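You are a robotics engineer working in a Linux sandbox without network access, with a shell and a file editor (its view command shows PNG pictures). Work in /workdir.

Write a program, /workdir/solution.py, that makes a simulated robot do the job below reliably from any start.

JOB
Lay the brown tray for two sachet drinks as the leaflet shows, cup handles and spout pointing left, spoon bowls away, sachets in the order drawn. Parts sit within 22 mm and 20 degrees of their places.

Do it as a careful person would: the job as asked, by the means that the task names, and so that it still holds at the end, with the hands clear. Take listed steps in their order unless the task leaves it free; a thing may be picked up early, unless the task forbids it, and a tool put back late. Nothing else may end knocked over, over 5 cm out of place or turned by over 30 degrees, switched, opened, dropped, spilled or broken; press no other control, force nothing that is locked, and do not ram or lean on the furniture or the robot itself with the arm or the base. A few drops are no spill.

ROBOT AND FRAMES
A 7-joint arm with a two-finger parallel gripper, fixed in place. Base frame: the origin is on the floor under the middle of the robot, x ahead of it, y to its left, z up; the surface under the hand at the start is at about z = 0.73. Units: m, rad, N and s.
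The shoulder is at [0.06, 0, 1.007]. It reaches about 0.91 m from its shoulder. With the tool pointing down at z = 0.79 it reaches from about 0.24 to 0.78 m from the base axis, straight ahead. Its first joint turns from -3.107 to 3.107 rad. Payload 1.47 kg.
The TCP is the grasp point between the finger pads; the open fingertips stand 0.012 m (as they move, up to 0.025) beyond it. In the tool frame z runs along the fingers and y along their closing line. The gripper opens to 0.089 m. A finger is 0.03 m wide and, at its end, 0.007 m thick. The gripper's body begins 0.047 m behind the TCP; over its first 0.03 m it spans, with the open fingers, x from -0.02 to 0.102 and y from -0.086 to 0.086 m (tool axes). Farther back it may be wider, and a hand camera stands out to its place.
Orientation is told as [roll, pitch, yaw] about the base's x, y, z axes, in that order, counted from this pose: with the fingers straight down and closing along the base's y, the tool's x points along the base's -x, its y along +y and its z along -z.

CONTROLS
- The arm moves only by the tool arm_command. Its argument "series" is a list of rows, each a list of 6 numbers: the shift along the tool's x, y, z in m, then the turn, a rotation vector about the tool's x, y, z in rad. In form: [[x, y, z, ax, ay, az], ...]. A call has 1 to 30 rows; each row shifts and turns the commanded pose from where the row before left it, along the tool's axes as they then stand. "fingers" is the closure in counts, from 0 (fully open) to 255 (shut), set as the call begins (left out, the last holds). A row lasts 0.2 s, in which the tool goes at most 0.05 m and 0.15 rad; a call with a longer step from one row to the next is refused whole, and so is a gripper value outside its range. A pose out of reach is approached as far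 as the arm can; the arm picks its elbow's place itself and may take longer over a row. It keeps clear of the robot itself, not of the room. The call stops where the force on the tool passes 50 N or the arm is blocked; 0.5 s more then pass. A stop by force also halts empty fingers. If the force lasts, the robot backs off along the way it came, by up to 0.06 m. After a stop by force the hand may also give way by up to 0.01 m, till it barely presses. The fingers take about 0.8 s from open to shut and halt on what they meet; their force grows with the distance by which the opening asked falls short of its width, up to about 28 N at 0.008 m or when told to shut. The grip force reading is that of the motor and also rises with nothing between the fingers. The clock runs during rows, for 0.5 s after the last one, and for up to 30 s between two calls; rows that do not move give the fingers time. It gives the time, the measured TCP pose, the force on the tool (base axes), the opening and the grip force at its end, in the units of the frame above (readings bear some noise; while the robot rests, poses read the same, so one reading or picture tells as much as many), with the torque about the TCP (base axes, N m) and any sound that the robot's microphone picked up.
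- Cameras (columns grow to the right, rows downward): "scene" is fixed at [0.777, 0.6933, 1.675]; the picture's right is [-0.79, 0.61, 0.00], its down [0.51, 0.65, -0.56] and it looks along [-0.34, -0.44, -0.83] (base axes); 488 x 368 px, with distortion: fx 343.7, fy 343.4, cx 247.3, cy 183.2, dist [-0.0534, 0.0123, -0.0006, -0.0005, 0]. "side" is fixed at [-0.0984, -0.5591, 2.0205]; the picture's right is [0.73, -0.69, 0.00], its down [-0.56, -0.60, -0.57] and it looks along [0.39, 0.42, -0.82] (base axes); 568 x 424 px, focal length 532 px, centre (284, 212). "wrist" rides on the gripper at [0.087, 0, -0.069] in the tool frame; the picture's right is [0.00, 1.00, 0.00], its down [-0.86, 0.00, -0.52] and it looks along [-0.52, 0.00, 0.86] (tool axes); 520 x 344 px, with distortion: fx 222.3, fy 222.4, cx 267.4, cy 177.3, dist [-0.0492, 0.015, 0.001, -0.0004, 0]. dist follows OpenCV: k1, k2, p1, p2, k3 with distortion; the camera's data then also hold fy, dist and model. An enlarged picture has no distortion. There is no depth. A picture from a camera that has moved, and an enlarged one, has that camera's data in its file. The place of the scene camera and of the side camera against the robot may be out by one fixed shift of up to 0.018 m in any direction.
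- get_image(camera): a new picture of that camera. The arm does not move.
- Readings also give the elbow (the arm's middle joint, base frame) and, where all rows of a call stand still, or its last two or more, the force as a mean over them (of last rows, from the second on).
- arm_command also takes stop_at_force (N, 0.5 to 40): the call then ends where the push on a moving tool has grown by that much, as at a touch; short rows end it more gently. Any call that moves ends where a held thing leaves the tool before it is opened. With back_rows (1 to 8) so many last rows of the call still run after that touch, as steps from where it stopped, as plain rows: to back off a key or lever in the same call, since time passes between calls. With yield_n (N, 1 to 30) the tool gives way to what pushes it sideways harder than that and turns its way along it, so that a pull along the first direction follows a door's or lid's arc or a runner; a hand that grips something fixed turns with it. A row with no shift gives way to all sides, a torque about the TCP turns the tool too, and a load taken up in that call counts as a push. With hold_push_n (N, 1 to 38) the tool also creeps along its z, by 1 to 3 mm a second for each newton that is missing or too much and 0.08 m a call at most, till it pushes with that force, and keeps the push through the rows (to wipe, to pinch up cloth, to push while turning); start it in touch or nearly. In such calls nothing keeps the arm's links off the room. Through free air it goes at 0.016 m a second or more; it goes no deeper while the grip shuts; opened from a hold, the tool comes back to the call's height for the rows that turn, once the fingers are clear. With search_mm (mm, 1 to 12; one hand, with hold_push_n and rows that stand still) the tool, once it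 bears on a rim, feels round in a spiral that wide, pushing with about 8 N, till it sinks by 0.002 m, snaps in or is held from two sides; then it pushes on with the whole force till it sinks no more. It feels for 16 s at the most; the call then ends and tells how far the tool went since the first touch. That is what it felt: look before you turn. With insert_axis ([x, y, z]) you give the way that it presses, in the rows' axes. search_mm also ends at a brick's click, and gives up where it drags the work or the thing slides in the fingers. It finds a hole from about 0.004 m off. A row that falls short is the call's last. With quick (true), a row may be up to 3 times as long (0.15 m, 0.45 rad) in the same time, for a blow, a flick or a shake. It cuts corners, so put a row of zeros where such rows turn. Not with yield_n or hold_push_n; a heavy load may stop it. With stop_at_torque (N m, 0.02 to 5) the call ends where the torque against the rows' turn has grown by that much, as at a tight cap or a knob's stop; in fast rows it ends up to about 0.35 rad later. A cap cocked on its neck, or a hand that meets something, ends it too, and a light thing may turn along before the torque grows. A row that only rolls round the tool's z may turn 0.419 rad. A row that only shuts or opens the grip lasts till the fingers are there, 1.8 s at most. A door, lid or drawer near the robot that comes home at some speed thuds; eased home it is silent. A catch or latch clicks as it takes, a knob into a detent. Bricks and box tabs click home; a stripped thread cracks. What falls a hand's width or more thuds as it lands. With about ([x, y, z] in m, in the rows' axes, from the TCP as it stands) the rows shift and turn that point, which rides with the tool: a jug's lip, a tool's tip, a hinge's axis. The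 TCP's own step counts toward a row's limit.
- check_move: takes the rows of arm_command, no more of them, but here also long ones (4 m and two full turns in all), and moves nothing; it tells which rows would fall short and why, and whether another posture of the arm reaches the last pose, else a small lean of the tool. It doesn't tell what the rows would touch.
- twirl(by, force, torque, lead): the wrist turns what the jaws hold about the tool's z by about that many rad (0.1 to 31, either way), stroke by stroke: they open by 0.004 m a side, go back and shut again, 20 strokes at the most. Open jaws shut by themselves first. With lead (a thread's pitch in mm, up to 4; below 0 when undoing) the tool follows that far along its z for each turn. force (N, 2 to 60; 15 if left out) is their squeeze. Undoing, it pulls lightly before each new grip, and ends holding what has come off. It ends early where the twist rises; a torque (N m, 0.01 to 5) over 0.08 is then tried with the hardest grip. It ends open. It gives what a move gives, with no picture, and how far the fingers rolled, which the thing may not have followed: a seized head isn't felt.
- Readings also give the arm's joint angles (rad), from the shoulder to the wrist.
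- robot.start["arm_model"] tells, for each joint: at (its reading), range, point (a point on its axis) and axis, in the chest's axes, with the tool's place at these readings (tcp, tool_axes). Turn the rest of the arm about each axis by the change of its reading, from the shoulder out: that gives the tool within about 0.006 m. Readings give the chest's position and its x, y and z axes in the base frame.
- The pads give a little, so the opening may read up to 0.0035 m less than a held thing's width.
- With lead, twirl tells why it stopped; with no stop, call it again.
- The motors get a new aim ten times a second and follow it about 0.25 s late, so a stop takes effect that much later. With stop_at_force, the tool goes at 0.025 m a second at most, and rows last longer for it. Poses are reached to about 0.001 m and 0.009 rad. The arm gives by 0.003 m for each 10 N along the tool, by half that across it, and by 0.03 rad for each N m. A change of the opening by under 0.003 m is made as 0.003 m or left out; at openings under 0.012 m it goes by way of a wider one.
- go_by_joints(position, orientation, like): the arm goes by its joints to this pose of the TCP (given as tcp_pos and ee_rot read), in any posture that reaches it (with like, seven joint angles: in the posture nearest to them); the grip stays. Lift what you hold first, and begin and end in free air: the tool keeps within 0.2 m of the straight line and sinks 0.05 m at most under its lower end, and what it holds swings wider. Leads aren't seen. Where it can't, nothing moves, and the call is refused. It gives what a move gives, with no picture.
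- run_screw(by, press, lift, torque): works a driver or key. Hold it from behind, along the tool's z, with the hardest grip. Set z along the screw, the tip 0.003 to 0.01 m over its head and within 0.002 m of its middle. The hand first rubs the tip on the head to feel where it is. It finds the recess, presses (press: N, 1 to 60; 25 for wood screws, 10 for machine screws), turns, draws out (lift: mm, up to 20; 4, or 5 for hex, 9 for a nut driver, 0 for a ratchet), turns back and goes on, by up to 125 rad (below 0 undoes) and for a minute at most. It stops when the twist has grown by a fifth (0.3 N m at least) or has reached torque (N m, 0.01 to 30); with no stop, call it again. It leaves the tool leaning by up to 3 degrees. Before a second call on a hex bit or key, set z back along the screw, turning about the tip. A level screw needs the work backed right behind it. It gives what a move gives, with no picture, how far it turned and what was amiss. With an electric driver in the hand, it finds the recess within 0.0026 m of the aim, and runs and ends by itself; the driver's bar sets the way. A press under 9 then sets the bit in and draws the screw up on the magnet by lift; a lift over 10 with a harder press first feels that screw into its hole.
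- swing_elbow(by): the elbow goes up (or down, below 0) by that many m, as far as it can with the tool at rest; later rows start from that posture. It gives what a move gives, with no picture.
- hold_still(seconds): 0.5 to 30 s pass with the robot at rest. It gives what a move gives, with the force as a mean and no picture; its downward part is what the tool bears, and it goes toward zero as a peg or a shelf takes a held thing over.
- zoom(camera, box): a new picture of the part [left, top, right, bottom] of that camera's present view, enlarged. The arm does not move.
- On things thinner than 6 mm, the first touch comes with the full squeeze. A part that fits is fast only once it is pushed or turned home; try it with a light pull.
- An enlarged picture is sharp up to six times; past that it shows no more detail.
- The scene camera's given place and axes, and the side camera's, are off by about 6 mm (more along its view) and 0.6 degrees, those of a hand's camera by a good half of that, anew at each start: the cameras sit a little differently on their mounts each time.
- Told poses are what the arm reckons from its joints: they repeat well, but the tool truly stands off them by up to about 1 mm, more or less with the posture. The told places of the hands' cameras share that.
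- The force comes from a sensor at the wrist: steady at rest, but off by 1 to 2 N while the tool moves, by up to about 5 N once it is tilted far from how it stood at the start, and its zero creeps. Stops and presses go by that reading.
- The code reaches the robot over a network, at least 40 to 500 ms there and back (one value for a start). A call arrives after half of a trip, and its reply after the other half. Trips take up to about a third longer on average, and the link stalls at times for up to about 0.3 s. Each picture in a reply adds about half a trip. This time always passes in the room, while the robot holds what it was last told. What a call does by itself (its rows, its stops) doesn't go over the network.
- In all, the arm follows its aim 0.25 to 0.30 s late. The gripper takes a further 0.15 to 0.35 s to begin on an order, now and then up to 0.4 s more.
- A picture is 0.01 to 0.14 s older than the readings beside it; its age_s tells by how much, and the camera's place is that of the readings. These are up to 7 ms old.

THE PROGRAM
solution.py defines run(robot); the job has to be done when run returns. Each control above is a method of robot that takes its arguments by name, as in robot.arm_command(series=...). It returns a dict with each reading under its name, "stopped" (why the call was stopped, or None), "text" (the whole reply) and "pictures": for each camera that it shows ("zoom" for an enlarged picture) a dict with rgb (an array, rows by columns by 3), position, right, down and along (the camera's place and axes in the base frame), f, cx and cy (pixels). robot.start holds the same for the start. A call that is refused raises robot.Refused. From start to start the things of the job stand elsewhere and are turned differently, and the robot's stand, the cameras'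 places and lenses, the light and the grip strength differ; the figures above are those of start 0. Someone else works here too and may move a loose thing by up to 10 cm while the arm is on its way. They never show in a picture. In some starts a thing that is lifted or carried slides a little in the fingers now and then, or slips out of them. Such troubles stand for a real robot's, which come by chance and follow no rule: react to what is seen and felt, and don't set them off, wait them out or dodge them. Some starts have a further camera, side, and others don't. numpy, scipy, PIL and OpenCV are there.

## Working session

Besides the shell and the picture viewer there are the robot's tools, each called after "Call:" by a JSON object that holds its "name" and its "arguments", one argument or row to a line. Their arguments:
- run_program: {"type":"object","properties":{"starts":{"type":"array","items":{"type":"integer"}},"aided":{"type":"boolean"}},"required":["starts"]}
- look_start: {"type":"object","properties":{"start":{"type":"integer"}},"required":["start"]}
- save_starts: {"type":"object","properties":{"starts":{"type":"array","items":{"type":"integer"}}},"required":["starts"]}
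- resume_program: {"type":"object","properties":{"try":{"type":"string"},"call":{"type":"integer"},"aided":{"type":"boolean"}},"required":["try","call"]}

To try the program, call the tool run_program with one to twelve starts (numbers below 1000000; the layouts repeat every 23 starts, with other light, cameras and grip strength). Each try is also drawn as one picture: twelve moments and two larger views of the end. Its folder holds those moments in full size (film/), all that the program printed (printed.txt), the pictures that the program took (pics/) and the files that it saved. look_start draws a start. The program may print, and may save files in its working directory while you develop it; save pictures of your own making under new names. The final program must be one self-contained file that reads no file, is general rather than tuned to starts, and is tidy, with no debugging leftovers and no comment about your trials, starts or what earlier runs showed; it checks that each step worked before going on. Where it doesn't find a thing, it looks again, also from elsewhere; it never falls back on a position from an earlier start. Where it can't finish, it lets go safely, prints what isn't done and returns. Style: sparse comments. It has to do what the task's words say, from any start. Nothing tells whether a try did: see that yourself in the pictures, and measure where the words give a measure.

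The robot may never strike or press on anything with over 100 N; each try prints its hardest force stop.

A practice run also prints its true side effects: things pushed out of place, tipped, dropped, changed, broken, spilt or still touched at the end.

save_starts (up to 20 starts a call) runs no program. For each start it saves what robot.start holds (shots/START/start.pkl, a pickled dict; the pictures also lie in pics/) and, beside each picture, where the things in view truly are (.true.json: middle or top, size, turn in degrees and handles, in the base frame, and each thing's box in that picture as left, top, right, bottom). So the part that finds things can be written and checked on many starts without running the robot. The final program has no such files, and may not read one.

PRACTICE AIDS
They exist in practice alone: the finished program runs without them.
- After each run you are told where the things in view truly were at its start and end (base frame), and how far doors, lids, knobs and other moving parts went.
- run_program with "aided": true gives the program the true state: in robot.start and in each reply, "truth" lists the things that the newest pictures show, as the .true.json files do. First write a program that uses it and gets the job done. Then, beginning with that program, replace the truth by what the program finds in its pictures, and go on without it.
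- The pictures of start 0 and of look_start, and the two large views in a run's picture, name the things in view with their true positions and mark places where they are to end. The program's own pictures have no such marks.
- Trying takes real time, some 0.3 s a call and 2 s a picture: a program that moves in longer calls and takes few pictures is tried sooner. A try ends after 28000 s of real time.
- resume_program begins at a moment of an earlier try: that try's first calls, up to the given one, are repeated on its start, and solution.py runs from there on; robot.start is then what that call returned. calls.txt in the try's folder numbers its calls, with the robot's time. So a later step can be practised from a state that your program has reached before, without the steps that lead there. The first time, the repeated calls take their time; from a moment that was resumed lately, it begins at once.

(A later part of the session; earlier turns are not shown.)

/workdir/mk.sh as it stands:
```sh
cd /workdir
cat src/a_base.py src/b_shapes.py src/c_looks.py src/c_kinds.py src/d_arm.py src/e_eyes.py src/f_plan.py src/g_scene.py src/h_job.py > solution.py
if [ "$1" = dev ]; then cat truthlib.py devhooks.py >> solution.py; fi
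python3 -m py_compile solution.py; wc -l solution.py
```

Call:
{"name": "run_program", "arguments": {
  "starts": [835,836,837,838,839,840,841,842,843,844,845,846]
}}

```text
start 835: the program ran to its end; ended at 1166 s after 542 calls; force stops 0; side effects: none; picture: runs/070_start835/film.png
truly, at the start (base frame, m): serving tray middle [0.42, 0.04, 0.74], turned -90.0 degrees; saucer middle [0.289, 0.36, 0.739], turned -91.0 degrees; cup middle [0.471, 0.347, 0.76], turned -12.0 degrees; spoon middle [0.476, 0.512, 0.809], turned -144.0 degrees; saucer middle [0.277, -0.313, 0.739], turned -111.0 degrees; cup middle [0.479, -0.264, 0.76], turned 25.0 degrees; spoon middle [0.473, 0.532, 0.809], turned 154.0 degrees; sachet rack middle [0.45, -0.39, 0.746], turned 0.0 degrees; orange sachet middle [0.646, -0.275, 0.775], turned -90.0 degrees; lemon sachet middle [0.582, -0.275, 0.775], turned -90.0 degrees; berry sachet middle [0.614, -0.275, 0.775], turned -90.0 degrees; hot water pot middle [0.659, 0.353, 0.776], turned -70.0 degrees; pot lid middle [0.337, 0.547, 0.743], turned -88.0 degrees; sugar bowl middle [0.565, -0.452, 0.757], turned -150.0 degrees; sugar lid middle [0.438, -0.493, 0.743], turned -41.0 degrees; leaflet middle [0.712, -0.006, 0.863], turned -87.0 degrees
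truly, at the end (base frame, m): serving tray middle [0.42, 0.04, 0.74], turned -90.0 degrees; saucer middle [0.358, 0.178, 0.744], turned 140.0 degrees; cup middle [0.362, 0.193, 0.77], turned 89.0 degrees; spoon middle [0.379, -0.134, 0.742], turned 0.0 degrees; saucer middle [0.358, -0.032, 0.744], turned -66.0 degrees; cup middle [0.361, -0.023, 0.77], turned 89.0 degrees; spoon middle [0.374, 0.074, 0.742], turned 0.0 degrees; sachet rack middle [0.5, 0.185, 0.751], turned 1.0 degrees; orange sachet middle [0.5, 0.216, 0.78], turned 0.0 degrees; lemon sachet middle [0.501, 0.187, 0.78], turned 1.0 degrees; berry sachet middle [0.501, 0.152, 0.78], turned 2.0 degrees; hot water pot middle [0.508, -0.008, 0.781], turned -90.0 degrees; pot lid middle [0.508, -0.003, 0.834], turned -148.0 degrees; sugar bowl middle [0.515, -0.131, 0.762], turned -119.0 degrees; sugar lid middle [0.515, -0.13, 0.797], turned -10.0 degrees; spoon pot middle [0.488, 0.525, 0.78], turned -78.0 degrees
truly, parts that move: light switch rocker turns from -7 (shut) to 7 (open) degrees: 7 at the start, 7 to 7 on the way, 7 at the end
left saucer: it has been moved
The tray is laid.

start 836: the program ran to its end; ended at 837 s after 524 calls; force stops 0; side effects: none; picture: runs/070_start836/film.png
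truly, at the start (base frame, m): serving tray middle [0.47, -0.01, 0.74], turned -90.0 degrees; saucer middle [0.315, 0.378, 0.739], turned -114.0 degrees; cup middle [0.521, 0.298, 0.76], turned -27.0 degrees; spoon middle [0.584, 0.434, 0.809], turned -149.0 degrees; saucer middle [0.35, -0.35, 0.739], turned -84.0 degrees; cup middle [0.529, -0.314, 0.76], turned 25.0 degrees; spoon middle [0.583, 0.455, 0.809], turned 148.0 degrees; sachet rack middle [0.533, -0.475, 0.746], turned -6.0 degrees; orange sachet middle [0.696, -0.325, 0.775], turned -90.0 degrees; lemon sachet middle [0.632, -0.325, 0.775], turned -90.0 degrees; berry sachet middle [0.664, -0.325, 0.775], turned -90.0 degrees; hot water pot middle [0.723, 0.38, 0.776], turned -80.0 degrees; pot lid middle [0.365, 0.547, 0.743], turned -134.0 degrees; sugar bowl middle [0.747, -0.455, 0.757], turned -35.0 degrees; sugar lid middle [0.438, -0.559, 0.743], turned 19.0 degrees
truly, at the end (base frame, m): serving tray middle [0.47, -0.01, 0.74], turned -90.0 degrees; saucer middle [0.407, 0.128, 0.744], turned 141.0 degrees; cup middle [0.411, 0.143, 0.77], turned 89.0 degrees; spoon middle [0.432, -0.186, 0.742], turned 1.0 degrees; saucer middle [0.412, -0.079, 0.744], turned -10.0 degrees; cup middle [0.414, -0.069, 0.77], turned 89.0 degrees; spoon middle [0.426, 0.026, 0.742], turned 0.0 degrees; sachet rack middle [0.554, 0.135, 0.751], turned 0.0 degrees; orange sachet middle [0.555, 0.168, 0.78], turned 0.0 degrees; lemon sachet middle [0.555, 0.133, 0.78], turned 0.0 degrees; berry sachet middle [0.554, 0.102, 0.78], turned 1.0 degrees; hot water pot middle [0.56, -0.057, 0.781], turned -90.0 degrees; pot lid middle [0.559, -0.052, 0.834], turned 166.0 degrees; sugar bowl middle [0.568, -0.18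, 0.762], turned -48.0 degrees; sugar lid middle [0.569, -0.179, 0.797], turned 64.0 degrees; spoon pot middle [0.597, 0.449, 0.78], turned -79.0 degrees
The tray is laid.

start 837: the program ran to its end; ended at 860 s after 539 calls; force stops 0; side effects: none; picture: runs/070_start837/film.png
truly, at the start (base frame, m): serving tray middle [0.42, 0.04, 0.74], turned -90.0 degrees; saucer middle [0.302, 0.377, 0.739], turned -104.0 degrees; cup middle [0.494, 0.356, 0.76], turned -3.0 degrees; spoon middle [0.493, 0.505, 0.809], turned -154.0 degrees; saucer middle [0.301, -0.301, 0.739], turned -98.0 degrees; cup middle [0.479, -0.264, 0.76], turned 25.0 degrees; spoon middle [0.493, 0.525, 0.809], turned 144.0 degrees; sachet rack middle [0.496, -0.431, 0.746], turned -93.0 degrees; orange sachet middle [0.646, -0.275, 0.775], turned -90.0 degrees; lemon sachet middle [0.582, -0.275, 0.775], turned -90.0 degrees; berry sachet middle [0.614, -0.275, 0.775], turned -90.0 degrees; hot water pot middle [0.649, 0.325, 0.776], turned -115.0 degrees; pot lid middle [0.295, 0.564, 0.743], turned 169.0 degrees; sugar bowl middle [0.607, -0.411, 0.757], turned -150.0 degrees; sugar lid middle [0.319, -0.467, 0.743], turned 119.0 degrees; leaflet middle [0.737, 0.002, 0.863], turned -78.0 degrees
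truly, at the end (base frame, m): serving tray middle [0.416, 0.041, 0.74], turned -90.0 degrees; saucer middle [0.359, 0.177, 0.744], turned 152.0 degrees; cup middle [0.364, 0.193, 0.77], turned 88.0 degrees; spoon middle [0.375, -0.133, 0.742], turned -1.0 degrees; saucer middle [0.363, -0.03, 0.744], turned -53.0 degrees; cup middle [0.365, -0.021, 0.77], turned 91.0 degrees; spoon middle [0.364, 0.075, 0.742], turned 1.0 degrees; sachet rack middle [0.5, 0.184, 0.751], turned 1.0 degrees; orange sachet middle [0.499, 0.216, 0.78], turned 0.0 degrees; lemon sachet middle [0.5, 0.185, 0.78], turned 1.0 degrees; berry sachet middle [0.5, 0.153, 0.78], turned 2.0 degrees; hot water pot middle [0.509, -0.008, 0.781], turned -90.0 degrees; pot lid middle [0.508, -0.003, 0.834], turned 29.0 degrees; sugar bowl middle [0.516, -0.13, 0.762], turned -141.0 degrees; sugar lid middle [0.517, -0.129, 0.797], turned 164.0 degrees; spoon pot middle [0.506, 0.516, 0.78], turned -87.0 degrees
pot lid: it slipped in the fingers
The tray is laid.

start 838: the program ran to its end; ended at 3206 s after 991 calls; force stops 0; side effects: none; picture: runs/070_start838/film.png
truly, at the start (base frame, m): serving tray middle [0.42, -0.01, 0.74], turned -90.0 degrees; saucer middle [0.355, 0.307, 0.739], turned -92.0 degrees; cup middle [0.518, 0.31, 0.76], turned 5.0 degrees; spoon middle [0.462, 0.46, 0.809], turned -150.0 degrees; saucer middle [0.294, -0.358, 0.739], turned -89.0 degrees; cup middle [0.479, -0.314, 0.76], turned 25.0 degrees; spoon middle [0.461, 0.48, 0.809], turned 147.0 degrees; sachet rack middle [0.444, -0.475, 0.746], turned 8.0 degrees; orange sachet middle [0.646, -0.325, 0.775], turned -90.0 degrees; lemon sachet middle [0.582, -0.325,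 0.775], turned -90.0 degrees; berry sachet middle [0.614, -0.325, 0.775], turned -90.0 degrees; hot water pot middle [0.699, 0.327, 0.776], turned 34.0 degrees; pot lid middle [0.281, 0.503, 0.743], turned 77.0 degrees; sugar bowl middle [0.558, -0.522, 0.757], turned -164.0 degrees; sugar lid middle [0.617, -0.431, 0.743], turned -78.0 degrees; leaflet middle [0.71, 0.003, 0.863], turned -98.0 degrees
truly, at the end (base frame, m): serving tray middle [0.42, -0.01, 0.74], turned -90.0 degrees; saucer middle [0.357, 0.126, 0.744], turned 149.0 degrees; cup middle [0.361, 0.141, 0.77], turned 89.0 degrees; spoon middle [0.379, -0.185, 0.742], turned 0.0 degrees; saucer middle [0.359, -0.08, 0.744], turned 2.0 degrees; cup middle [0.36, -0.07, 0.77], turned 90.0 degrees; spoon middle [0.376, 0.025, 0.742], turned 0.0 degrees; sachet rack middle [0.498, 0.135, 0.751], turned 2.0 degrees; orange sachet middle [0.497, 0.166, 0.78], turned 1.0 degrees; lemon sachet middle [0.499, 0.136, 0.78], turned 2.0 degrees; berry sachet middle [0.499, 0.101, 0.78], turned 2.0 degrees; hot water pot middle [0.513, -0.098, 0.771], turned -43.0 degrees; pot lid middle [0.281, 0.503, 0.743], turned 77.0 degrees; sugar bowl middle [0.517, -0.179, 0.762], turned -152.0 degrees; sugar lid middle [0.517, -0.178, 0.797], turned -63.0 degrees; leaflet middle [0.71, 0.003, 0.863], turned -98.0 degrees
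pot: it slipped in the fingers
pot: its way was barred
pot: the fingers met something
rack: it has been moved
pot: the fingers met something
pot: the fingers met something
pot: the fingers met something
pot: the fingers met something
pot: the fingers met something
pot: the fingers met something
pot: the fingers met something
pot: the fingers met something
Not finished: not laid: pot, pot lid

start 839: the program ran to its end; ended at 1052 s after 524 calls; force stops 0; side effects: none; picture: runs/070_start839/film.png
truly, at the start (base frame, m): serving tray middle [0.47, -0.06, 0.74], turned -90.0 degrees; saucer middle [0.338, 0.295, 0.739], turned -86.0 degrees; cup middle [0.571, 0.282, 0.76], turned -2.0 degrees; spoon middle [0.529, 0.402, 0.809], turned -177.0 degrees; saucer middle [0.339, -0.412, 0.739], turned -5.0 degrees; cup middle [0.488, -0.374, 0.76], turned 96.0 degrees; spoon middle [0.538, 0.421, 0.809], turned 120.0 degrees; sachet rack middle [0.491, -0.547, 0.746], turned 117.0 degrees; orange sachet middle [0.696, -0.375, 0.775], turned -90.0 degrees; lemon sachet middle [0.632, -0.375, 0.775], turned -90.0 degrees; berry sachet middle [0.664, -0.375, 0.775], turned -90.0 degrees; hot water pot middle [0.704, 0.315, 0.776], turned -75.0 degrees; pot lid middle [0.385, 0.494, 0.743], turned -88.0 degrees; sugar bowl middle [0.677, -0.51, 0.757], turned 6.0 degrees; sugar lid middle [0.326, -0.561, 0.743], turned 56.0 degrees; leaflet middle [0.771, -0.061, 0.863], turned -78.0 degrees
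truly, at the end (base frame, m): serving tray middle [0.47, -0.06, 0.74], turned -90.0 degrees; saucer middle [0.408, 0.081, 0.744], turned -173.0 degrees; cup middle [0.412, 0.096, 0.77], turned 87.0 degrees; spoon middle [0.43, -0.236, 0.742], turned -1.0 degrees; saucer middle [0.41, -0.13, 0.744], turned 101.0 degrees; cup middle [0.409, -0.12, 0.77], turned 89.0 degrees; spoon middle [0.426, -0.026, 0.742], turned 1.0 degrees; sachet rack middle [0.551, 0.085, 0.751], turned 179.0 degrees; orange sachet middle [0.551, 0.117, 0.78], turned -1.0 degrees; lemon sachet middle [0.552, 0.087, 0.78], turned -1.0 degrees; berry sachet middle [0.551, 0.051, 0.78], turned 0.0 degrees; hot water pot middle [0.559, -0.106, 0.781], turned -90.0 degrees; pot lid middle [0.56, -0.101, 0.834], turned -163.0 degrees; sugar bowl middle [0.568, -0.229, 0.762], turned 37.0 degrees; sugar lid middle [0.568, -0.229, 0.797], turned 86.0 degrees; spoon pot middle [0.546, 0.408, 0.78], turned -109.0 degrees
truly, parts that move: light switch rocker turns from -7 (shut) to 7 (open) degrees: 7 at the start, 7 to 7 on the way, 7 at the end
The tray is laid.

start 840: the program ran to its end; ended at 936 s after 541 calls; force stops 0; side effects: none; picture: runs/070_start840/film.png
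truly, at the start (base frame, m): serving tray middle [0.47, -0.01, 0.74], turned -90.0 degrees; saucer middle [0.356, 0.341, 0.739], turned -83.0 degrees; cup middle [0.526, 0.299, 0.76], turned -14.0 degrees; spoon middle [0.505, 0.415, 0.809], turned -156.0 degrees; saucer middle [0.35, -0.339, 0.739], turned -82.0 degrees; cup middle [0.529, -0.314, 0.76], turned 25.0 degrees; spoon middle [0.507, 0.436, 0.809], turned 142.0 degrees; sachet rack middle [0.373, -0.501, 0.746], turned -44.0 degrees; orange sachet middle [0.696, -0.325, 0.775], turned -90.0 degrees; lemon sachet middle [0.632, -0.325, 0.775], turned -90.0 degrees; berry sachet middle [0.664, -0.325, 0.775], turned -90.0 degrees; hot water pot middle [0.795, 0.33, 0.776], turned -28.0 degrees; pot lid middle [0.378, 0.596, 0.743], turned -37.0 degrees; sugar bowl middle [0.613, -0.483, 0.757], turned 165.0 degrees; sugar lid middle [0.511, -0.527, 0.743], turned 3.0 degrees; spoon pot middle [0.52, 0.425, 0.78], turned -90.0 degrees
truly, at the end (base frame, m): serving tray middle [0.47, -0.01, 0.74], turned -90.0 degrees; saucer middle [0.409, 0.126, 0.744], turned -175.0 degrees; cup middle [0.413, 0.14, 0.77], turned 91.0 degrees; spoon middle [0.427, -0.187, 0.742], turned 1.0 degrees; saucer middle [0.408, -0.086, 0.744], turned 9.0 degrees; cup middle [0.409, -0.078, 0.77], turned 90.0 degrees; spoon middle [0.423, 0.023, 0.742], turned 0.0 degrees; sachet rack middle [0.539, 0.131, 0.751], turned 0.0 degrees; orange sachet middle [0.539, 0.163, 0.78], turned -1.0 degrees; lemon sachet middle [0.538, 0.129, 0.78], turned 0.0 degrees; berry sachet middle [0.539, 0.098, 0.78], turned 1.0 degrees; hot water pot middle [0.558, -0.06, 0.781], turned -88.0 degrees; pot lid middle [0.558, -0.057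, 0.834], turned -96.0 degrees; sugar bowl middle [0.565, -0.182, 0.762], turned -180.0 degrees; sugar lid middle [0.564, -0.183, 0.797], turned 34.0 degrees; spoon pot middle [0.52, 0.425, 0.78], turned -90.0 degrees
truly, parts that move: light switch rocker turns from -7 (shut) to 7 (open) degrees: 7 at the start, 7 to 7 on the way, 7 at the end
rack: it has been moved
The tray is laid.

start 841: the program ran to its end; ended at 1206 s after 712 calls; force stops 0; side effects: none; picture: runs/070_start841/film.png
truly, at the start (base frame, m): serving tray middle [0.47, 0.04, 0.74], turned -90.0 degrees; saucer middle [0.362, 0.377, 0.739], turned -84.0 degrees; cup middle [0.544, 0.387, 0.76], turned 6.0 degrees; spoon middle [0.533, 0.507, 0.809], turned -171.0 degrees; saucer middle [0.357, -0.298, 0.739], turned -96.0 degrees; cup middle [0.529, -0.264, 0.76], turned 25.0 degrees; spoon middle [0.54, 0.526, 0.809], turned 127.0 degrees; sachet rack middle [0.562, -0.483, 0.746], turned -37.0 degrees; orange sachet middle [0.696, -0.275, 0.775], turned -90.0 degrees; lemon sachet middle [0.632, -0.275, 0.775], turned -90.0 degrees; berry sachet middle [0.664, -0.275, 0.775], turned -90.0 degrees; hot water pot middle [0.695, 0.386, 0.776], turned -102.0 degrees; pot lid middle [0.377, 0.529, 0.744], turned -36.0 degrees; sugar bowl middle [0.673, -0.432, 0.757], turned 63.0 degrees; sugar lid middle [0.333, -0.467, 0.743], turned 73.0 degrees; spoon pot middle [0.55, 0.512, 0.78], turned -105.0 degrees
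truly, at the end (base frame, m): serving tray middle [0.47, 0.04, 0.74], turned -90.0 degrees; saucer middle [0.406, 0.173, 0.744], turned 171.0 degrees; cup middle [0.409, 0.187, 0.77], turned 89.0 degrees; spoon middle [0.426, -0.135, 0.742], turned 0.0 degrees; saucer middle [0.412, -0.04, 0.744], turned -44.0 degrees; cup middle [0.413, -0.032, 0.77], turned 89.0 degrees; spoon middle [0.549, 0.531, 0.809], turned 92.0 degrees; sachet rack middle [0.548, 0.182, 0.751], turned 0.0 degrees; orange sachet middle [0.548, 0.213, 0.78], turned -1.0 degrees; lemon sachet middle [0.548, 0.184, 0.78], turned 0.0 degrees; berry sachet middle [0.548, 0.151, 0.78], turned 1.0 degrees; hot water pot middle [0.56, -0.011, 0.781], turned -90.0 degrees; pot lid middle [0.559, -0.008, 0.834], turned -95.0 degrees; sugar bowl middle [0.566, -0.133, 0.762], turned 78.0 degrees; sugar lid middle [0.565, -0.133, 0.797], turned 119.0 degrees; spoon pot middle [0.55, 0.514, 0.78], turned -104.0 degrees
truly, parts that move: light switch rocker turns from -7 (shut) to 7 (open) degrees: 7 at the start, 7 to 7 on the way, 7 at the end
left spoon: it slipped in the fingers
left spoon: the grip missed
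left spoon: the grip missed
left spoon: the grip missed
left spoon: no way to move it
left spoon: no way to move it
left spoon: no way to move it
left spoon: no way to move it
left spoon: no way to move it
left spoon: no way to move it
left spoon: no way to move it
right cup: the fingers met something
Not finished: not laid: left spoon

start 842: the program ran to its end; ended at 886 s after 543 calls; force stops 0; side effects: none; picture: runs/070_start842/film.png
truly, at the start (base frame, m): serving tray middle [0.494, -0.023, 0.74], turned -90.0 degrees; saucer middle [0.344, 0.32, 0.739], turned -91.0 degrees; cup middle [0.529, 0.295, 0.76], turned -25.0 degrees; spoon middle [0.548, 0.416, 0.809], turned -168.0 degrees; saucer middle [0.353, -0.362, 0.739], turned -83.0 degrees; cup middle [0.528, -0.364, 0.76], turned 101.0 degrees; spoon middle [0.554, 0.435, 0.809], turned 129.0 degrees; sachet rack middle [0.762, -0.39, 0.746], turned 14.0 degrees; orange sachet middle [0.696, -0.325, 0.775], turned -90.0 degrees; lemon sachet middle [0.632, -0.325, 0.775], turned -90.0 degrees; berry sachet middle [0.664, -0.325, 0.775], turned -90.0 degrees; hot water pot middle [0.721, 0.331, 0.776], turned -43.0 degrees; pot lid middle [0.327, 0.584, 0.743], turned -109.0 degrees; sugar bowl middle [0.631, -0.504, 0.757], turned 62.0 degrees; sugar lid middle [0.42, -0.543, 0.743], turned -12.0 degrees; spoon pot middle [0.565, 0.422, 0.78], turned -102.0 degrees
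truly, at the end (base frame, m): serving tray middle [0.494, -0.023, 0.74], turned -90.0 degrees; saucer middle [0.432, 0.116, 0.744], turned 147.0 degrees; cup middle [0.434, 0.132, 0.77], turned 90.0 degrees; spoon middle [0.449, -0.197, 0.742], turned -1.0 degrees; saucer middle [0.433, -0.093, 0.744], turned 7.0 degrees; cup middle [0.431, -0.082, 0.77], turned 91.0 degrees; spoon middle [0.447, 0.013, 0.742], turned -1.0 degrees; sachet rack middle [0.571, 0.122, 0.751], turned -178.0 degrees; orange sachet middle [0.57, 0.152, 0.78], turned 1.0 degrees; lemon sachet middle [0.572, 0.122, 0.78], turned 2.0 degrees; berry sachet middle [0.572, 0.09, 0.78], turned 2.0 degrees; hot water pot middle [0.581, -0.072, 0.781], turned -90.0 degrees; pot lid middle [0.58, -0.068, 0.834], turned -170.0 degrees; sugar bowl middle [0.589, -0.195, 0.762], turned 77.0 degrees; sugar lid middle [0.589, -0.194, 0.797], turned 32.0 degrees; spoon pot middle [0.564, 0.428, 0.78], turned -95.0 degrees
truly, parts that move: light switch rocker turns from -7 (shut) to 7 (open) degrees: 7 at the start, 7 to 7 on the way, 7 at the end
pot: the fingers met something
The tray is laid.

start 843: the program ran to its end; ended at 901 s after 544 calls; force stops 0; side effects: none; picture: runs/070_start843/film.png
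truly, at the start (base frame, m): serving tray middle [0.47, -0.01, 0.74], turned -90.0 degrees; saucer middle [0.362, 0.393, 0.739], turned -87.0 degrees; cup middle [0.549, 0.294, 0.76], turned -20.0 degrees; spoon middle [0.587, 0.415, 0.809], turned -157.0 degrees; saucer middle [0.35, -0.384, 0.739], turned -99.0 degrees; cup middle [0.529, -0.314, 0.76], turned 25.0 degrees; spoon middle [0.589, 0.435, 0.809], turned 140.0 degrees; sachet rack middle [0.815, -0.404, 0.746], turned -29.0 degrees; orange sachet middle [0.696, -0.325, 0.775], turned -90.0 degrees; lemon sachet middle [0.632, -0.325, 0.775], turned -90.0 degrees; berry sachet middle [0.664, -0.325, 0.775], turned -90.0 degrees; hot water pot middle [0.761, 0.311, 0.776], turned 59.0 degrees; pot lid middle [0.458, 0.584, 0.743], turned 24.0 degrees; sugar bowl middle [0.55, -0.502, 0.757], turned 0.0 degrees; sugar lid middle [0.423, -0.542, 0.743], turned 42.0 degrees; spoon pot middle [0.602, 0.424, 0.78], turned -92.0 degrees
truly, at the end (base frame, m): serving tray middle [0.47, -0.01, 0.74], turned -90.0 degrees; saucer middle [0.408, 0.128, 0.744], turned -179.0 degrees; cup middle [0.412, 0.145, 0.77], turned 87.0 degrees; spoon middle [0.432, -0.182, 0.742], turned 1.0 degrees; saucer middle [0.41, -0.078, 0.744], turned -9.0 degrees; cup middle [0.412, -0.068, 0.77], turned 88.0 degrees; spoon middle [0.425, 0.027, 0.742], turned 0.0 degrees; sachet rack middle [0.548, 0.137, 0.751], turned 179.0 degrees; orange sachet middle [0.549, 0.167, 0.78], turned -1.0 degrees; lemon sachet middle [0.549, 0.135, 0.78], turned 0.0 degrees; berry sachet middle [0.547, 0.106, 0.78], turned 0.0 degrees; hot water pot middle [0.56, -0.055, 0.781], turned -91.0 degrees; pot lid middle [0.56, -0.05,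 0.834], turned -35.0 degrees; sugar bowl middle [0.568, -0.179, 0.762], turned 30.0 degrees; sugar lid middle [0.568, -0.178, 0.797], turned 87.0 degrees; spoon pot middle [0.601, 0.424, 0.78], turned -92.0 degrees
truly, parts that move: light switch rocker turns from -7 (shut) to 7 (open) degrees: 7 at the start, 7 to 7 on the way, 7 at the end
left saucer: it has been moved
The tray is laid.

start 844: the program ran to its end; ended at 904 s after 526 calls; force stops 0; side effects: none; picture: runs/070_start844/film.png
truly, at the start (base frame, m): serving tray middle [0.42, -0.06, 0.74], turned -90.0 degrees; saucer middle [0.341, 0.273, 0.739], turned -90.0 degrees; cup middle [0.563, 0.241, 0.76], turned 4.0 degrees; spoon middle [0.516, 0.374, 0.809], turned -177.0 degrees; saucer middle [0.306, -0.39, 0.739], turned -95.0 degrees; cup middle [0.479, -0.364, 0.76], turned 25.0 degrees; spoon middle [0.525, 0.393, 0.809], turned 120.0 degrees; sachet rack middle [0.516, -0.511, 0.746], turned 11.0 degrees; orange sachet middle [0.646, -0.375, 0.775], turned -90.0 degrees; lemon sachet middle [0.582, -0.375, 0.775], turned -90.0 degrees; berry sachet middle [0.614, -0.375, 0.775], turned -90.0 degrees; hot water pot middle [0.737, 0.263, 0.776], turned 137.0 degrees; pot lid middle [0.303, 0.479, 0.743], turned 90.0 degrees; sugar bowl middle [0.661, -0.534, 0.757], turned -109.0 degrees; sugar lid middle [0.382, -0.553, 0.743], turned 54.0 degrees; leaflet middle [0.749, -0.106, 0.863], turned -97.0 degrees
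truly, at the end (base frame, m): serving tray middle [0.42, -0.06, 0.74], turned -90.0 degrees; saucer middle [0.356, 0.078, 0.744], turned 164.0 degrees; cup middle [0.359, 0.093, 0.77], turned 89.0 degrees; spoon middle [0.379, -0.231, 0.742], turned -2.0 degrees; saucer middle [0.359, -0.127, 0.744], turned -5.0 degrees; cup middle [0.359, -0.117, 0.77], turned 91.0 degrees; spoon middle [0.377, -0.023, 0.742], turned 0.0 degrees; sachet rack middle [0.501, 0.087, 0.751], turned 0.0 degrees; orange sachet middle [0.5, 0.119, 0.78], turned -1.0 degrees; lemon sachet middle [0.501, 0.087, 0.78], turned 0.0 degrees; berry sachet middle [0.501, 0.055, 0.78], turned 1.0 degrees; hot water pot middle [0.509, -0.106, 0.781], turned -90.0 degrees; pot lid middle [0.51, -0.101, 0.834], turned 17.0 degrees; sugar bowl middle [0.516, -0.23, 0.762], turned -108.0 degrees; sugar lid middle [0.517, -0.23, 0.797], turned 83.0 degrees; spoon pot middle [0.533, 0.378, 0.78], turned -111.0 degrees
truly, parts that move: light switch rocker turns from -7 (shut) to 7 (open) degrees: 7 at the start, 7 to 7 on the way, 7 at the end
The tray is laid.

start 845: the program ran to its end; ended at 916 s after 552 calls; force stops 0; side effects: none; picture: runs/070_start845/film.png
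truly, at the start (base frame, m): serving tray middle [0.47, 0.09, 0.74], turned -90.0 degrees; saucer middle [0.349, 0.414, 0.739], turned -91.0 degrees; cup middle [0.555, 0.391, 0.76], turned -8.0 degrees; spoon middle [0.529, 0.535, 0.809], turned -127.0 degrees; saucer middle [0.322, -0.269, 0.739], turned 52.0 degrees; cup middle [0.508, -0.237, 0.76], turned 13.0 degrees; spoon middle [0.52, 0.554, 0.809], turned 170.0 degrees; sachet rack middle [0.596, -0.367, 0.746], turned -115.0 degrees; orange sachet middle [0.696, -0.225, 0.775], turned -90.0 degrees; lemon sachet middle [0.632, -0.225, 0.775], turned -90.0 degrees; berry sachet middle [0.664, -0.225, 0.775], turned -90.0 degrees; hot water pot middle [0.735, 0.421, 0.776], turned -79.0 degrees; pot lid middle [0.317, 0.591, 0.743], turned 83.0 degrees; sugar bowl middle [0.722, -0.37, 0.757], turned 130.0 degrees; sugar lid middle [0.394, -0.443, 0.743], turned -173.0 degrees; leaflet middle [0.795, 0.075, 0.863], turned -89.0 degrees
truly, at the end (base frame, m): serving tray middle [0.47, 0.09, 0.74], turned -90.0 degrees; saucer middle [0.405, 0.232, 0.744], turned 122.0 degrees; cup middle [0.409, 0.248, 0.77], turned 87.0 degrees; spoon middle [0.428, -0.083, 0.742], turned -2.0 degrees; saucer middle [0.41, 0.02, 0.744], turned 98.0 degrees; cup middle [0.414, 0.029, 0.77], turned 87.0 degrees; spoon middle [0.426, 0.125, 0.742], turned -1.0 degrees; sachet rack middle [0.551, 0.237, 0.751], turned 1.0 degrees; orange sachet middle [0.55, 0.27, 0.78], turned 0.0 degrees; lemon sachet middle [0.552, 0.237, 0.78], turned 1.0 degrees; berry sachet middle [0.552, 0.205, 0.78], turned 1.0 degrees; hot water pot middle [0.558, 0.043, 0.781], turned -91.0 degrees; pot lid middle [0.558, 0.047, 0.834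], turned 24.0 degrees; sugar bowl middle [0.565, -0.079, 0.762], turned 142.0 degrees; sugar lid middle [0.565, -0.079, 0.797], turned -128.0 degrees; leaflet middle [0.795, 0.075, 0.863], turned -89.0 degrees
right spoon: it slipped in the fingers
The tray is laid.

start 846: the program ran to its end; ended at 894 s after 547 calls; force stops 0; side effects: none; picture: runs/070_start846/film.png
truly, at the start (base frame, m): serving tray middle [0.47, 0.09, 0.74], turned -90.0 degrees; saucer middle [0.379, 0.413, 0.739], turned -91.0 degrees; cup middle [0.557, 0.395, 0.76], turned -22.0 degrees; spoon middle [0.536, 0.55, 0.809], turned -150.0 degrees; saucer middle [0.349, -0.247, 0.739], turned -83.0 degrees; cup middle [0.529, -0.214, 0.76], turned 25.0 degrees; spoon middle [0.536, 0.571, 0.809], turned 147.0 degrees; sachet rack middle [0.519, -0.35, 0.746], turned -12.0 degrees; orange sachet middle [0.696, -0.225, 0.775], turned -90.0 degrees; lemon sachet middle [0.632, -0.225, 0.775], turned -90.0 degrees; berry sachet middle [0.664, -0.225, 0.775], turned -90.0 degrees; hot water pot middle [0.738, 0.464, 0.776], turned -160.0 degrees; pot lid middle [0.345, 0.57, 0.744], turned -93.0 degrees; sugar bowl middle [0.658, -0.346, 0.757], turned -78.0 degrees; sugar lid middle [0.375, -0.389, 0.743], turned -157.0 degrees; spoon pot middle [0.55, 0.562, 0.78], turned -84.0 degrees
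truly, at the end (base frame, m): serving tray middle [0.47, 0.09, 0.74], turned -90.0 degrees; saucer middle [0.413, 0.235, 0.744], turned 105.0 degrees; cup middle [0.418, 0.251, 0.77], turned 88.0 degrees; spoon middle [0.431, -0.078, 0.742], turned -3.0 degrees; saucer middle [0.409, 0.024, 0.744], turned -53.0 degrees; cup middle [0.412, 0.034, 0.77], turned 90.0 degrees; spoon middle [0.428, 0.124, 0.742], turned 5.0 degrees; sachet rack middle [0.556, 0.241, 0.751], turned -179.0 degrees; orange sachet middle [0.556, 0.273, 0.78], turned 0.0 degrees; lemon sachet middle [0.556, 0.239, 0.78], turned 1.0 degrees; berry sachet middle [0.557, 0.209, 0.78], turned 1.0 degrees; hot water pot middle [0.561, 0.048, 0.781], turned -90.0 degrees; pot lid middle [0.56, 0.052, 0.834], turned -152.0 degrees; sugar bowl middle [0.567, -0.074, 0.762], turned -49.0 degrees; sugar lid middle [0.567, -0.073, 0.797], turned -127.0 degrees; leaflet middle [0.736, 0.09, 0.863], turned -88.0 degrees
truly, parts that move: light switch rocker turns from -7 (shut) to 7 (open) degrees: 7 at the start, 7 to 7 on the way, 7 at the end
rack: it has been moved
The tray is laid.
```

```bash
cd /workdir; sh mk.sh dev
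```

```text
1385 solution.py
```

Call:
{"name": "run_program", "arguments": {
  "starts": [838,841,840],
  "aided": true
}}

```text
start 838: the program ran to its end; ended at 1040 s after 550 calls; force stops 0; side effects: none; picture: runs/071_start838/film.png
truly, at the start (base frame, m): serving tray middle [0.42, -0.01, 0.74], turned -90.0 degrees; saucer middle [0.355, 0.307, 0.739], turned -92.0 degrees; cup middle [0.518, 0.31, 0.76], turned 5.0 degrees; spoon middle [0.462, 0.46, 0.809], turned -150.0 degrees; saucer middle [0.294, -0.358, 0.739], turned -89.0 degrees; cup middle [0.479, -0.314, 0.76], turned 25.0 degrees; spoon middle [0.461, 0.48, 0.809], turned 147.0 degrees; sachet rack middle [0.444, -0.475, 0.746], turned 8.0 degrees; orange sachet middle [0.646, -0.325, 0.775], turned -90.0 degrees; lemon sachet middle [0.582, -0.325, 0.775], turned -90.0 degrees; berry sachet middle [0.614, -0.325, 0.775], turned -90.0 degrees; hot water pot middle [0.699, 0.327, 0.776], turned 34.0 degrees; pot lid middle [0.281, 0.503, 0.743], turned 77.0 degrees; sugar bowl middle [0.558, -0.522, 0.757], turned -164.0 degrees; sugar lid middle [0.617, -0.431, 0.743], turned -78.0 degrees; leaflet middle [0.71, 0.003, 0.863], turned -98.0 degrees
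truly, at the end (base frame, m): serving tray middle [0.42, -0.01, 0.74], turned -90.0 degrees; saucer middle [0.359, 0.126, 0.744], turned 149.0 degrees; cup middle [0.363, 0.14, 0.77], turned 89.0 degrees; spoon middle [0.379, -0.184, 0.742], turned 0.0 degrees; saucer middle [0.36, -0.081, 0.744], turned 2.0 degrees; cup middle [0.362, -0.072, 0.77], turned 90.0 degrees; spoon middle [0.377, 0.023, 0.742], turned 0.0 degrees; sachet rack middle [0.504, 0.137, 0.751], turned -180.0 degrees; orange sachet middle [0.504, 0.167, 0.78], turned 0.0 degrees; lemon sachet middle [0.504, 0.137, 0.78], turned 0.0 degrees; berry sachet middle [0.504, 0.106, 0.78], turned 1.0 degrees; hot water pot middle [0.51, -0.058, 0.781], turned -90.0 degrees; pot lid middle [0.511, -0.052, 0.834], turned -6.0 degrees; sugar bowl middle [0.517, -0.179, 0.762], turned -153.0 degrees; sugar lid middle [0.517, -0.178, 0.797], turned -63.0 degrees; leaflet middle [0.71, 0.003, 0.863], turned -98.0 degrees
pot lid: it slipped in the fingers
The tray is laid.
t 1039 calls 550 pics 189 cpu 79 real 466

start 841: the program ran to its end; ended at 899 s after 539 calls; force stops 0; side effects: none; picture: runs/071_start841/film.png
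truly, at the start (base frame, m): serving tray middle [0.47, 0.04, 0.74], turned -90.0 degrees; saucer middle [0.362, 0.377, 0.739], turned -84.0 degrees; cup middle [0.544, 0.387, 0.76], turned 6.0 degrees; spoon middle [0.533, 0.507, 0.809], turned -171.0 degrees; saucer middle [0.357, -0.298, 0.739], turned -96.0 degrees; cup middle [0.529, -0.264, 0.76], turned 25.0 degrees; spoon middle [0.54, 0.526, 0.809], turned 127.0 degrees; sachet rack middle [0.562, -0.483, 0.746], turned -37.0 degrees; orange sachet middle [0.696, -0.275, 0.775], turned -90.0 degrees; lemon sachet middle [0.632, -0.275, 0.775], turned -90.0 degrees; berry sachet middle [0.664, -0.275, 0.775], turned -90.0 degrees; hot water pot middle [0.695, 0.386, 0.776], turned -102.0 degrees; pot lid middle [0.377, 0.529, 0.744], turned -36.0 degrees; sugar bowl middle [0.673, -0.432, 0.757], turned 63.0 degrees; sugar lid middle [0.333, -0.467, 0.743], turned 73.0 degrees; spoon pot middle [0.55, 0.512, 0.78], turned -105.0 degrees
truly, at the end (base frame, m): serving tray middle [0.47, 0.04, 0.74], turned -90.0 degrees; saucer middle [0.409, 0.173, 0.744], turned 171.0 degrees; cup middle [0.413, 0.187, 0.77], turned 88.0 degrees; spoon middle [0.43, -0.137, 0.742], turned -1.0 degrees; saucer middle [0.407, -0.032, 0.744], turned -51.0 degrees; cup middle [0.41, -0.024, 0.77], turned 88.0 degrees; spoon middle [0.427, 0.063, 0.742], turned 12.0 degrees; sachet rack middle [0.549, 0.182, 0.751], turned 0.0 degrees; orange sachet middle [0.549, 0.214, 0.78], turned -1.0 degrees; lemon sachet middle [0.549, 0.181, 0.78], turned 0.0 degrees; berry sachet middle [0.55, 0.149, 0.78], turned 1.0 degrees; hot water pot middle [0.56, -0.01, 0.781], turned -90.0 degrees; pot lid middle [0.561, -0.006,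 0.834], turned -100.0 degrees; sugar bowl middle [0.566, -0.134, 0.762], turned 78.0 degrees; sugar lid middle [0.566, -0.133, 0.797], turned 119.0 degrees; leaflet middle [0.787, 0.028, 0.863], turned -88.0 degrees
truly, parts that move: light switch rocker turns from -7 (shut) to 7 (open) degrees: 7 at the start, 7 to 7 on the way, 7 at the end
right cup: the fingers met something
The tray is laid.
t 899 calls 539 pics 188 cpu 74 real 431

start 840: the program ran to its end; ended at 932 s after 540 calls; force stops 0; side effects: none; picture: runs/071_start840/film.png
truly, at the start (base frame, m): serving tray middle [0.47, -0.01, 0.74], turned -90.0 degrees; saucer middle [0.356, 0.341, 0.739], turned -83.0 degrees; cup middle [0.526, 0.299, 0.76], turned -14.0 degrees; spoon middle [0.505, 0.415, 0.809], turned -156.0 degrees; saucer middle [0.35, -0.339, 0.739], turned -82.0 degrees; cup middle [0.529, -0.314, 0.76], turned 25.0 degrees; spoon middle [0.507, 0.436, 0.809], turned 142.0 degrees; sachet rack middle [0.373, -0.501, 0.746], turned -44.0 degrees; orange sachet middle [0.696, -0.325, 0.775], turned -90.0 degrees; lemon sachet middle [0.632, -0.325, 0.775], turned -90.0 degrees; berry sachet middle [0.664, -0.325, 0.775], turned -90.0 degrees; hot water pot middle [0.795, 0.33, 0.776], turned -28.0 degrees; pot lid middle [0.378, 0.596, 0.743], turned -37.0 degrees; sugar bowl middle [0.613, -0.483, 0.757], turned 165.0 degrees; sugar lid middle [0.511, -0.527, 0.743], turned 3.0 degrees; spoon pot middle [0.52, 0.425, 0.78], turned -90.0 degrees
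truly, at the end (base frame, m): serving tray middle [0.47, -0.01, 0.74], turned -90.0 degrees; saucer middle [0.406, 0.125, 0.744], turned -175.0 degrees; cup middle [0.41, 0.139, 0.77], turned 89.0 degrees; spoon middle [0.428, -0.187, 0.742], turned -1.0 degrees; saucer middle [0.409, -0.084, 0.744], turned 8.0 degrees; cup middle [0.41, -0.076, 0.77], turned 88.0 degrees; spoon middle [0.419, 0.02, 0.748], turned 1.0 degrees; sachet rack middle [0.546, 0.133, 0.751], turned 0.0 degrees; orange sachet middle [0.545, 0.164, 0.78], turned 0.0 degrees; lemon sachet middle [0.545, 0.135, 0.78], turned 1.0 degrees; berry sachet middle [0.546, 0.102, 0.78], turned 1.0 degrees; hot water pot middle [0.558, -0.059, 0.781], turned -89.0 degrees; pot lid middle [0.558, -0.055, 0.834], turned -97.0 degrees; sugar bowl middle [0.566, -0.182, 0.762], turned 180.0 degrees; sugar lid middle [0.566, -0.182, 0.797], turned 34.0 degrees; spoon pot middle [0.52, 0.427, 0.78], turned -88.0 degrees
truly, parts that move: light switch rocker turns from -7 (shut) to 7 (open) degrees: 7 at the start, 7 to 7 on the way, 7 at the end
rack: the fingers met something
The tray is laid.
t 932 calls 540 pics 188 cpu 76 real 440
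```

```bash
cd /workdir; grep -n -i "spoon" runs/071_start840/log.txt | cut -c1-190; echo; grep -n -i "spoon" runs/071_start841/log.txt | cut -c1-190; echo; sed -n '/LAY right spoon/,/LAY sugar bowl/p' runs/071_start840/log.txt | grep -v fit | cut -c1-150; sed -n '/LAY right spoon/,/LAY sugar bowl/p' runs/071_start841/log.txt | grep -v fit | cut -c1-150
```

```text
12: 116 #68   fit[33] spoon beaker 0.49 at [517.9 423.6 730. ] moved [6.  0.1 0. ] yaw 0 tilt 0 err [-2.1 -1.4  0. ] yaw 0 truetilt 0 cpu 0.1
15: 130 #80   fit[39] spoon 0.53 at [478.2 456.8 857.7] moved [-39.7  33.2  27.7] yaw 145 tilt 121 err [-3.6  1.1  1.4] yaw 3 truetilt 122 cpu 2.1
16: 137 #84   fit[41] spoon 0.57 at [478.3 456.4 859.1] moved [ 0.1 -0.3  1.4] yaw 143 tilt 122 err [-3.5  0.8  2.8] yaw 1 truetilt 122 cpu 0.2
17: 142 #88   fit[43] spoon 0.49 at [474.1 400.6 851.1] moved [-43.9 -22.9  21.1] yaw -156 tilt 57 err [ 1.8  0.2 -2.2] yaw -0 truetilt 49 cpu 2.1
18: 149 #92   fit[45] spoon 0.54 at [474.3 400.3 854.8] moved [ 0.2 -0.3  3.7] yaw -156 tilt 59 err [ 2.  -0.1  1.5] yaw 0 truetilt 49 cpu 0.2
22: 167 #106 LAY right spoon
24: 176 #114   fit[56] spoon beaker 0.48 at [517.7 423.8 730. ] moved [-0.2  0.2  0. ] yaw 0 tilt 0 err [-2.3 -1.2  0. ] yaw 0 truetilt 0 cpu 0.1
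25: 180 #118   fit[58] spoon 0.54 at [478.  455.9 860.3] moved [-0.3 -0.5  1.2] yaw 144 tilt 124 err [-3.8  0.3  4.1] yaw 2 truetilt 122 cpu 0.1
26: 185 #122   fit[60] spoon 0.55 at [473.6 400.7 853. ] moved [-0.7  0.4 -1.8] yaw -155 tilt 58 err [ 1.3  0.3 -0.3] yaw 1 truetilt 49 cpu 0.2
30: 229 #139   fit[62] spoon 0.76 at [ 485.5 -188.2  744.1] moved [ 0.8 -1.2 -0.9] yaw -0 tilt 5 err [ 0.6 -0.2 -1.6] yaw 1 truetilt 7 cpu 0.2
31: 229 #139    end right spoon [ 0.8 -1.2 -0.9] yaw -0 tilt 5 True
32: 229 #139 LAY left spoon
34: 239 #147   fit[66] spoon beaker 0.49 at [518.1 423.5 730. ] moved [ 0.4 -0.3  0. ] yaw 0 tilt 0 err [-1.9 -1.5  0. ] yaw 0 truetilt 0 cpu 0.1
35: 244 #151   fit[68] spoon 0.53 at [477.4 455.8 863.2] moved [-0.7 -0.1  2.9] yaw 145 tilt 123 err [-4.5  0.2  6.9] yaw 3 truetilt 122 cpu 0.1
39: 288 #169   fit[70] spoon 0.69 at [476.1  20.5 745.9] moved [-7.5 -2.5  0.9] yaw 1 tilt 3 err [ 0.2 -0.5 -5.8] yaw -0 truetilt 6 cpu 0.2
40: 288 #169    end left spoon [-7.5 -2.5  0.9] yaw 1 tilt 3 True
145: 873 #488   fit[161] spoon 0.76 at [ 485.7 -187.9  744.4] moved [0.2 0.3 0.2] yaw -0 tilt 5 err [ 0.8  0.1 -1.4] yaw 1 truetilt 7 cpu 0.2
146: 878 #492   fit[163] spoon 0.78 at [476.3  18.7 745.4] moved [ 0.2 -1.8 -0.5] yaw 0 tilt 8 err [ 0.4 -2.3 -6.3] yaw -1 truetilt 9 cpu 0.3

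12: 111 #68   fit[33] spoon beaker 0.42 at [549.2 511.  730. ] moved [-1.8 -4.   0. ] yaw 0 tilt 0 err [-0.8 -1.   0. ] yaw 0 truetilt 0 cpu 0.1
15: 128 #80   fit[39] spoon 0.54 at [519.8 553.5 856.5] moved [-29.4  42.5  26.5] yaw 127 tilt 125 err [-1.   2.   0.3] yaw 0 truetilt 122 cpu 2.4
16: 135 #84   fit[41] spoon 0.57 at [519.6 552.9 859.4] moved [-0.2 -0.6  2.8] yaw 127 tilt 125 err [-1.2  1.4  3.1] yaw 0 truetilt 122 cpu 0.2
17: 139 #88   fit[43] spoon 0.50 at [499.7 500.6 853.6] moved [-49.4 -10.4  23.6] yaw -170 tilt 56 err [ 2.2 -0.8  0.2] yaw 1 truetilt 49 cpu 2.3
18: 145 #92   fit[45] spoon 0.56 at [499.8 500.  854.1] moved [ 0.  -0.6  0.5] yaw -170 tilt 53 err [ 2.2 -1.4  0.8] yaw 1 truetilt 49 cpu 0.1
22: 161 #106 LAY right spoon
24: 171 #114   fit[56] spoon beaker 0.47 at [548.9 511.4 730. ] moved [-0.3  0.5  0. ] yaw 0 tilt 0 err [-1.1 -0.6  0. ] yaw 0 truetilt 0 cpu 0.1
25: 175 #118   fit[58] spoon 0.57 at [519.7 553.  858.2] moved [ 0.1  0.1 -1.1] yaw 127 tilt 125 err [-1.1  1.5  1.9] yaw 0 truetilt 122 cpu 0.2
26: 179 #122   fit[60] spoon 0.56 at [499.8 500.  854.1] moved [ 0.1  0.1 -0. ] yaw -170 tilt 54 err [ 2.3 -1.3  0.7] yaw 1 truetilt 49 cpu 0.2
30: 223 #139   fit[62] spoon 0.74 at [ 488.5 -138.6  744.3] moved [ 2.8 -1.4 -0.7] yaw -0 tilt 3 err [ 1.6 -0.6 -1.4] yaw 1 truetilt 7 cpu 0.3
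31: 223 #139    end right spoon [ 2.8 -1.4 -0.7] yaw -0 tilt 3 True
32: 223 #139 LAY left spoon
34: 232 #147   fit[66] spoon beaker 0.49 at [548.9 511.3 730. ] moved [ 0.  -0.1  0. ] yaw 0 tilt 0 err [-1.1 -0.7  0. ] yaw 0 truetilt 0 cpu 0.1
35: 236 #151   fit[68] spoon 0.58 at [518.6 552.4 858.1] moved [-1.1 -0.5 -0.1] yaw 127 tilt 125 err [-1.2  1.   1.9] yaw 0 truetilt 122 cpu 0.2
39: 284 #168   fit[70] spoon 0.57 at [484.9  75.6 744.8] moved [ 0.1  2.9 -0.2] yaw 6 tilt 9 err [ 2.2  0.8 -0.9] yaw -6 truetilt 7 cpu 0.2
40: 284 #168    end left spoon [ 0.1  2.9 -0.2] yaw 6 tilt 9 True
145: 842 #487   fit[161] spoon 0.76 at [ 488.5 -138.3  743.3] moved [ 0.   0.4 -1. ] yaw -0 tilt 3 err [ 1.6 -0.3 -2.4] yaw 1 truetilt 7 cpu 0.2
146: 847 #491   fit[163] spoon 0.71 at [484.8  74.8 744.1] moved [-0.1 -0.8 -0.7] yaw 13 tilt 10 err [ 2.1 -0.  -1.6] yaw 1 truetilt 7 cpu 0.3

 167 #106 LAY right spoon
 185 #122    plan[0] tilt 7 open 50 cost 0.3 skew 0 h 0.99 cpu 0.6
 195 #126    shut 38.0
 222 #133    set [-0.2 -0.2  0.5] w 38.0
 229 #139    end right spoon [ 0.8 -1.2 -0.9] yaw -0 tilt 5 True
 229 #139 LAY left spoon
 244 #151    plan[1] tilt 73 open 50 cost 0.0 skew 0 h 0.99 cpu 0.7
 258 #157    shut 38.0
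 281 #163    set [-0.1  0.1 -0.2] w 38.0
 288 #169    end left spoon [-7.5 -2.5  0.9] yaw 1 tilt 3 True
 288 #169 LAY left saucer
 298 #177    plan[2] tilt 50 open 16 cost 0.0 skew 0.0 h 0.84 cpu 0.5
 313 #183    shut 7.2
 330 #191    set [ 0.5 -0.5 -0.7] w 6.1
 339 #197    end left saucer [-5.5 -2.   0. ] yaw -0 tilt 0 True
 339 #197 LAY right saucer
 348 #205    plan[3] tilt 50 open 16 cost 0.0 skew 0.0 h 0.84 cpu 0.5
 362 #211    shut 7.2
 381 #219    set [0.3 0.3 1.4] w 6.5
 390 #225    end right saucer [-4.1 -0.5  0. ] yaw -0 tilt 0 True
 390 #225 LAY sugar bowl
 161 #106 LAY right spoon
 179 #122    plan[0] tilt 11 open 50 cost 0.3 skew 0 h 0.99 cpu 0.5
 189 #126    shut 38.1
 216 #133    set [-0.2  0.1  0.5] w 38.1
 223 #139    end right spoon [ 2.8 -1.4 -0.7] yaw -0 tilt 3 True
 223 #139 LAY left spoon
 236 #151    plan[1] tilt 17 open 50 cost 4.0 skew -0.15 h 1.00 cpu 2.7
 249 #155    shut 38.4
 277 #162    set [-0.7 -0.1 -0. ] w 38.4
 284 #168    end left spoon [ 0.1  2.9 -0.2] yaw 6 tilt 9 True
 284 #168 LAY left saucer
 293 #176    plan[2] tilt 50 open 16 cost 0.0 skew 0.0 h 0.84 cpu 0.4
 308 #182    shut 7.7
 325 #190    set [ 1.4 -0.4  0.7] w 6.7
 333 #196    end left saucer [-3.1 -3.4  0. ] yaw -0 tilt 0 True
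 333 #196 LAY right saucer
 343 #204    plan[3] tilt 50 open 16 cost 0.0 skew 0.0 h 0.84 cpu 0.7
 360 #210    shut 7.0
 376 #218    set [ 0.2 -0.6 -1.4] w 6.4
 384 #224    end right saucer [-6.1  1.8  0. ] yaw -0 tilt 0 True
 384 #224 LAY sugar bowl
```

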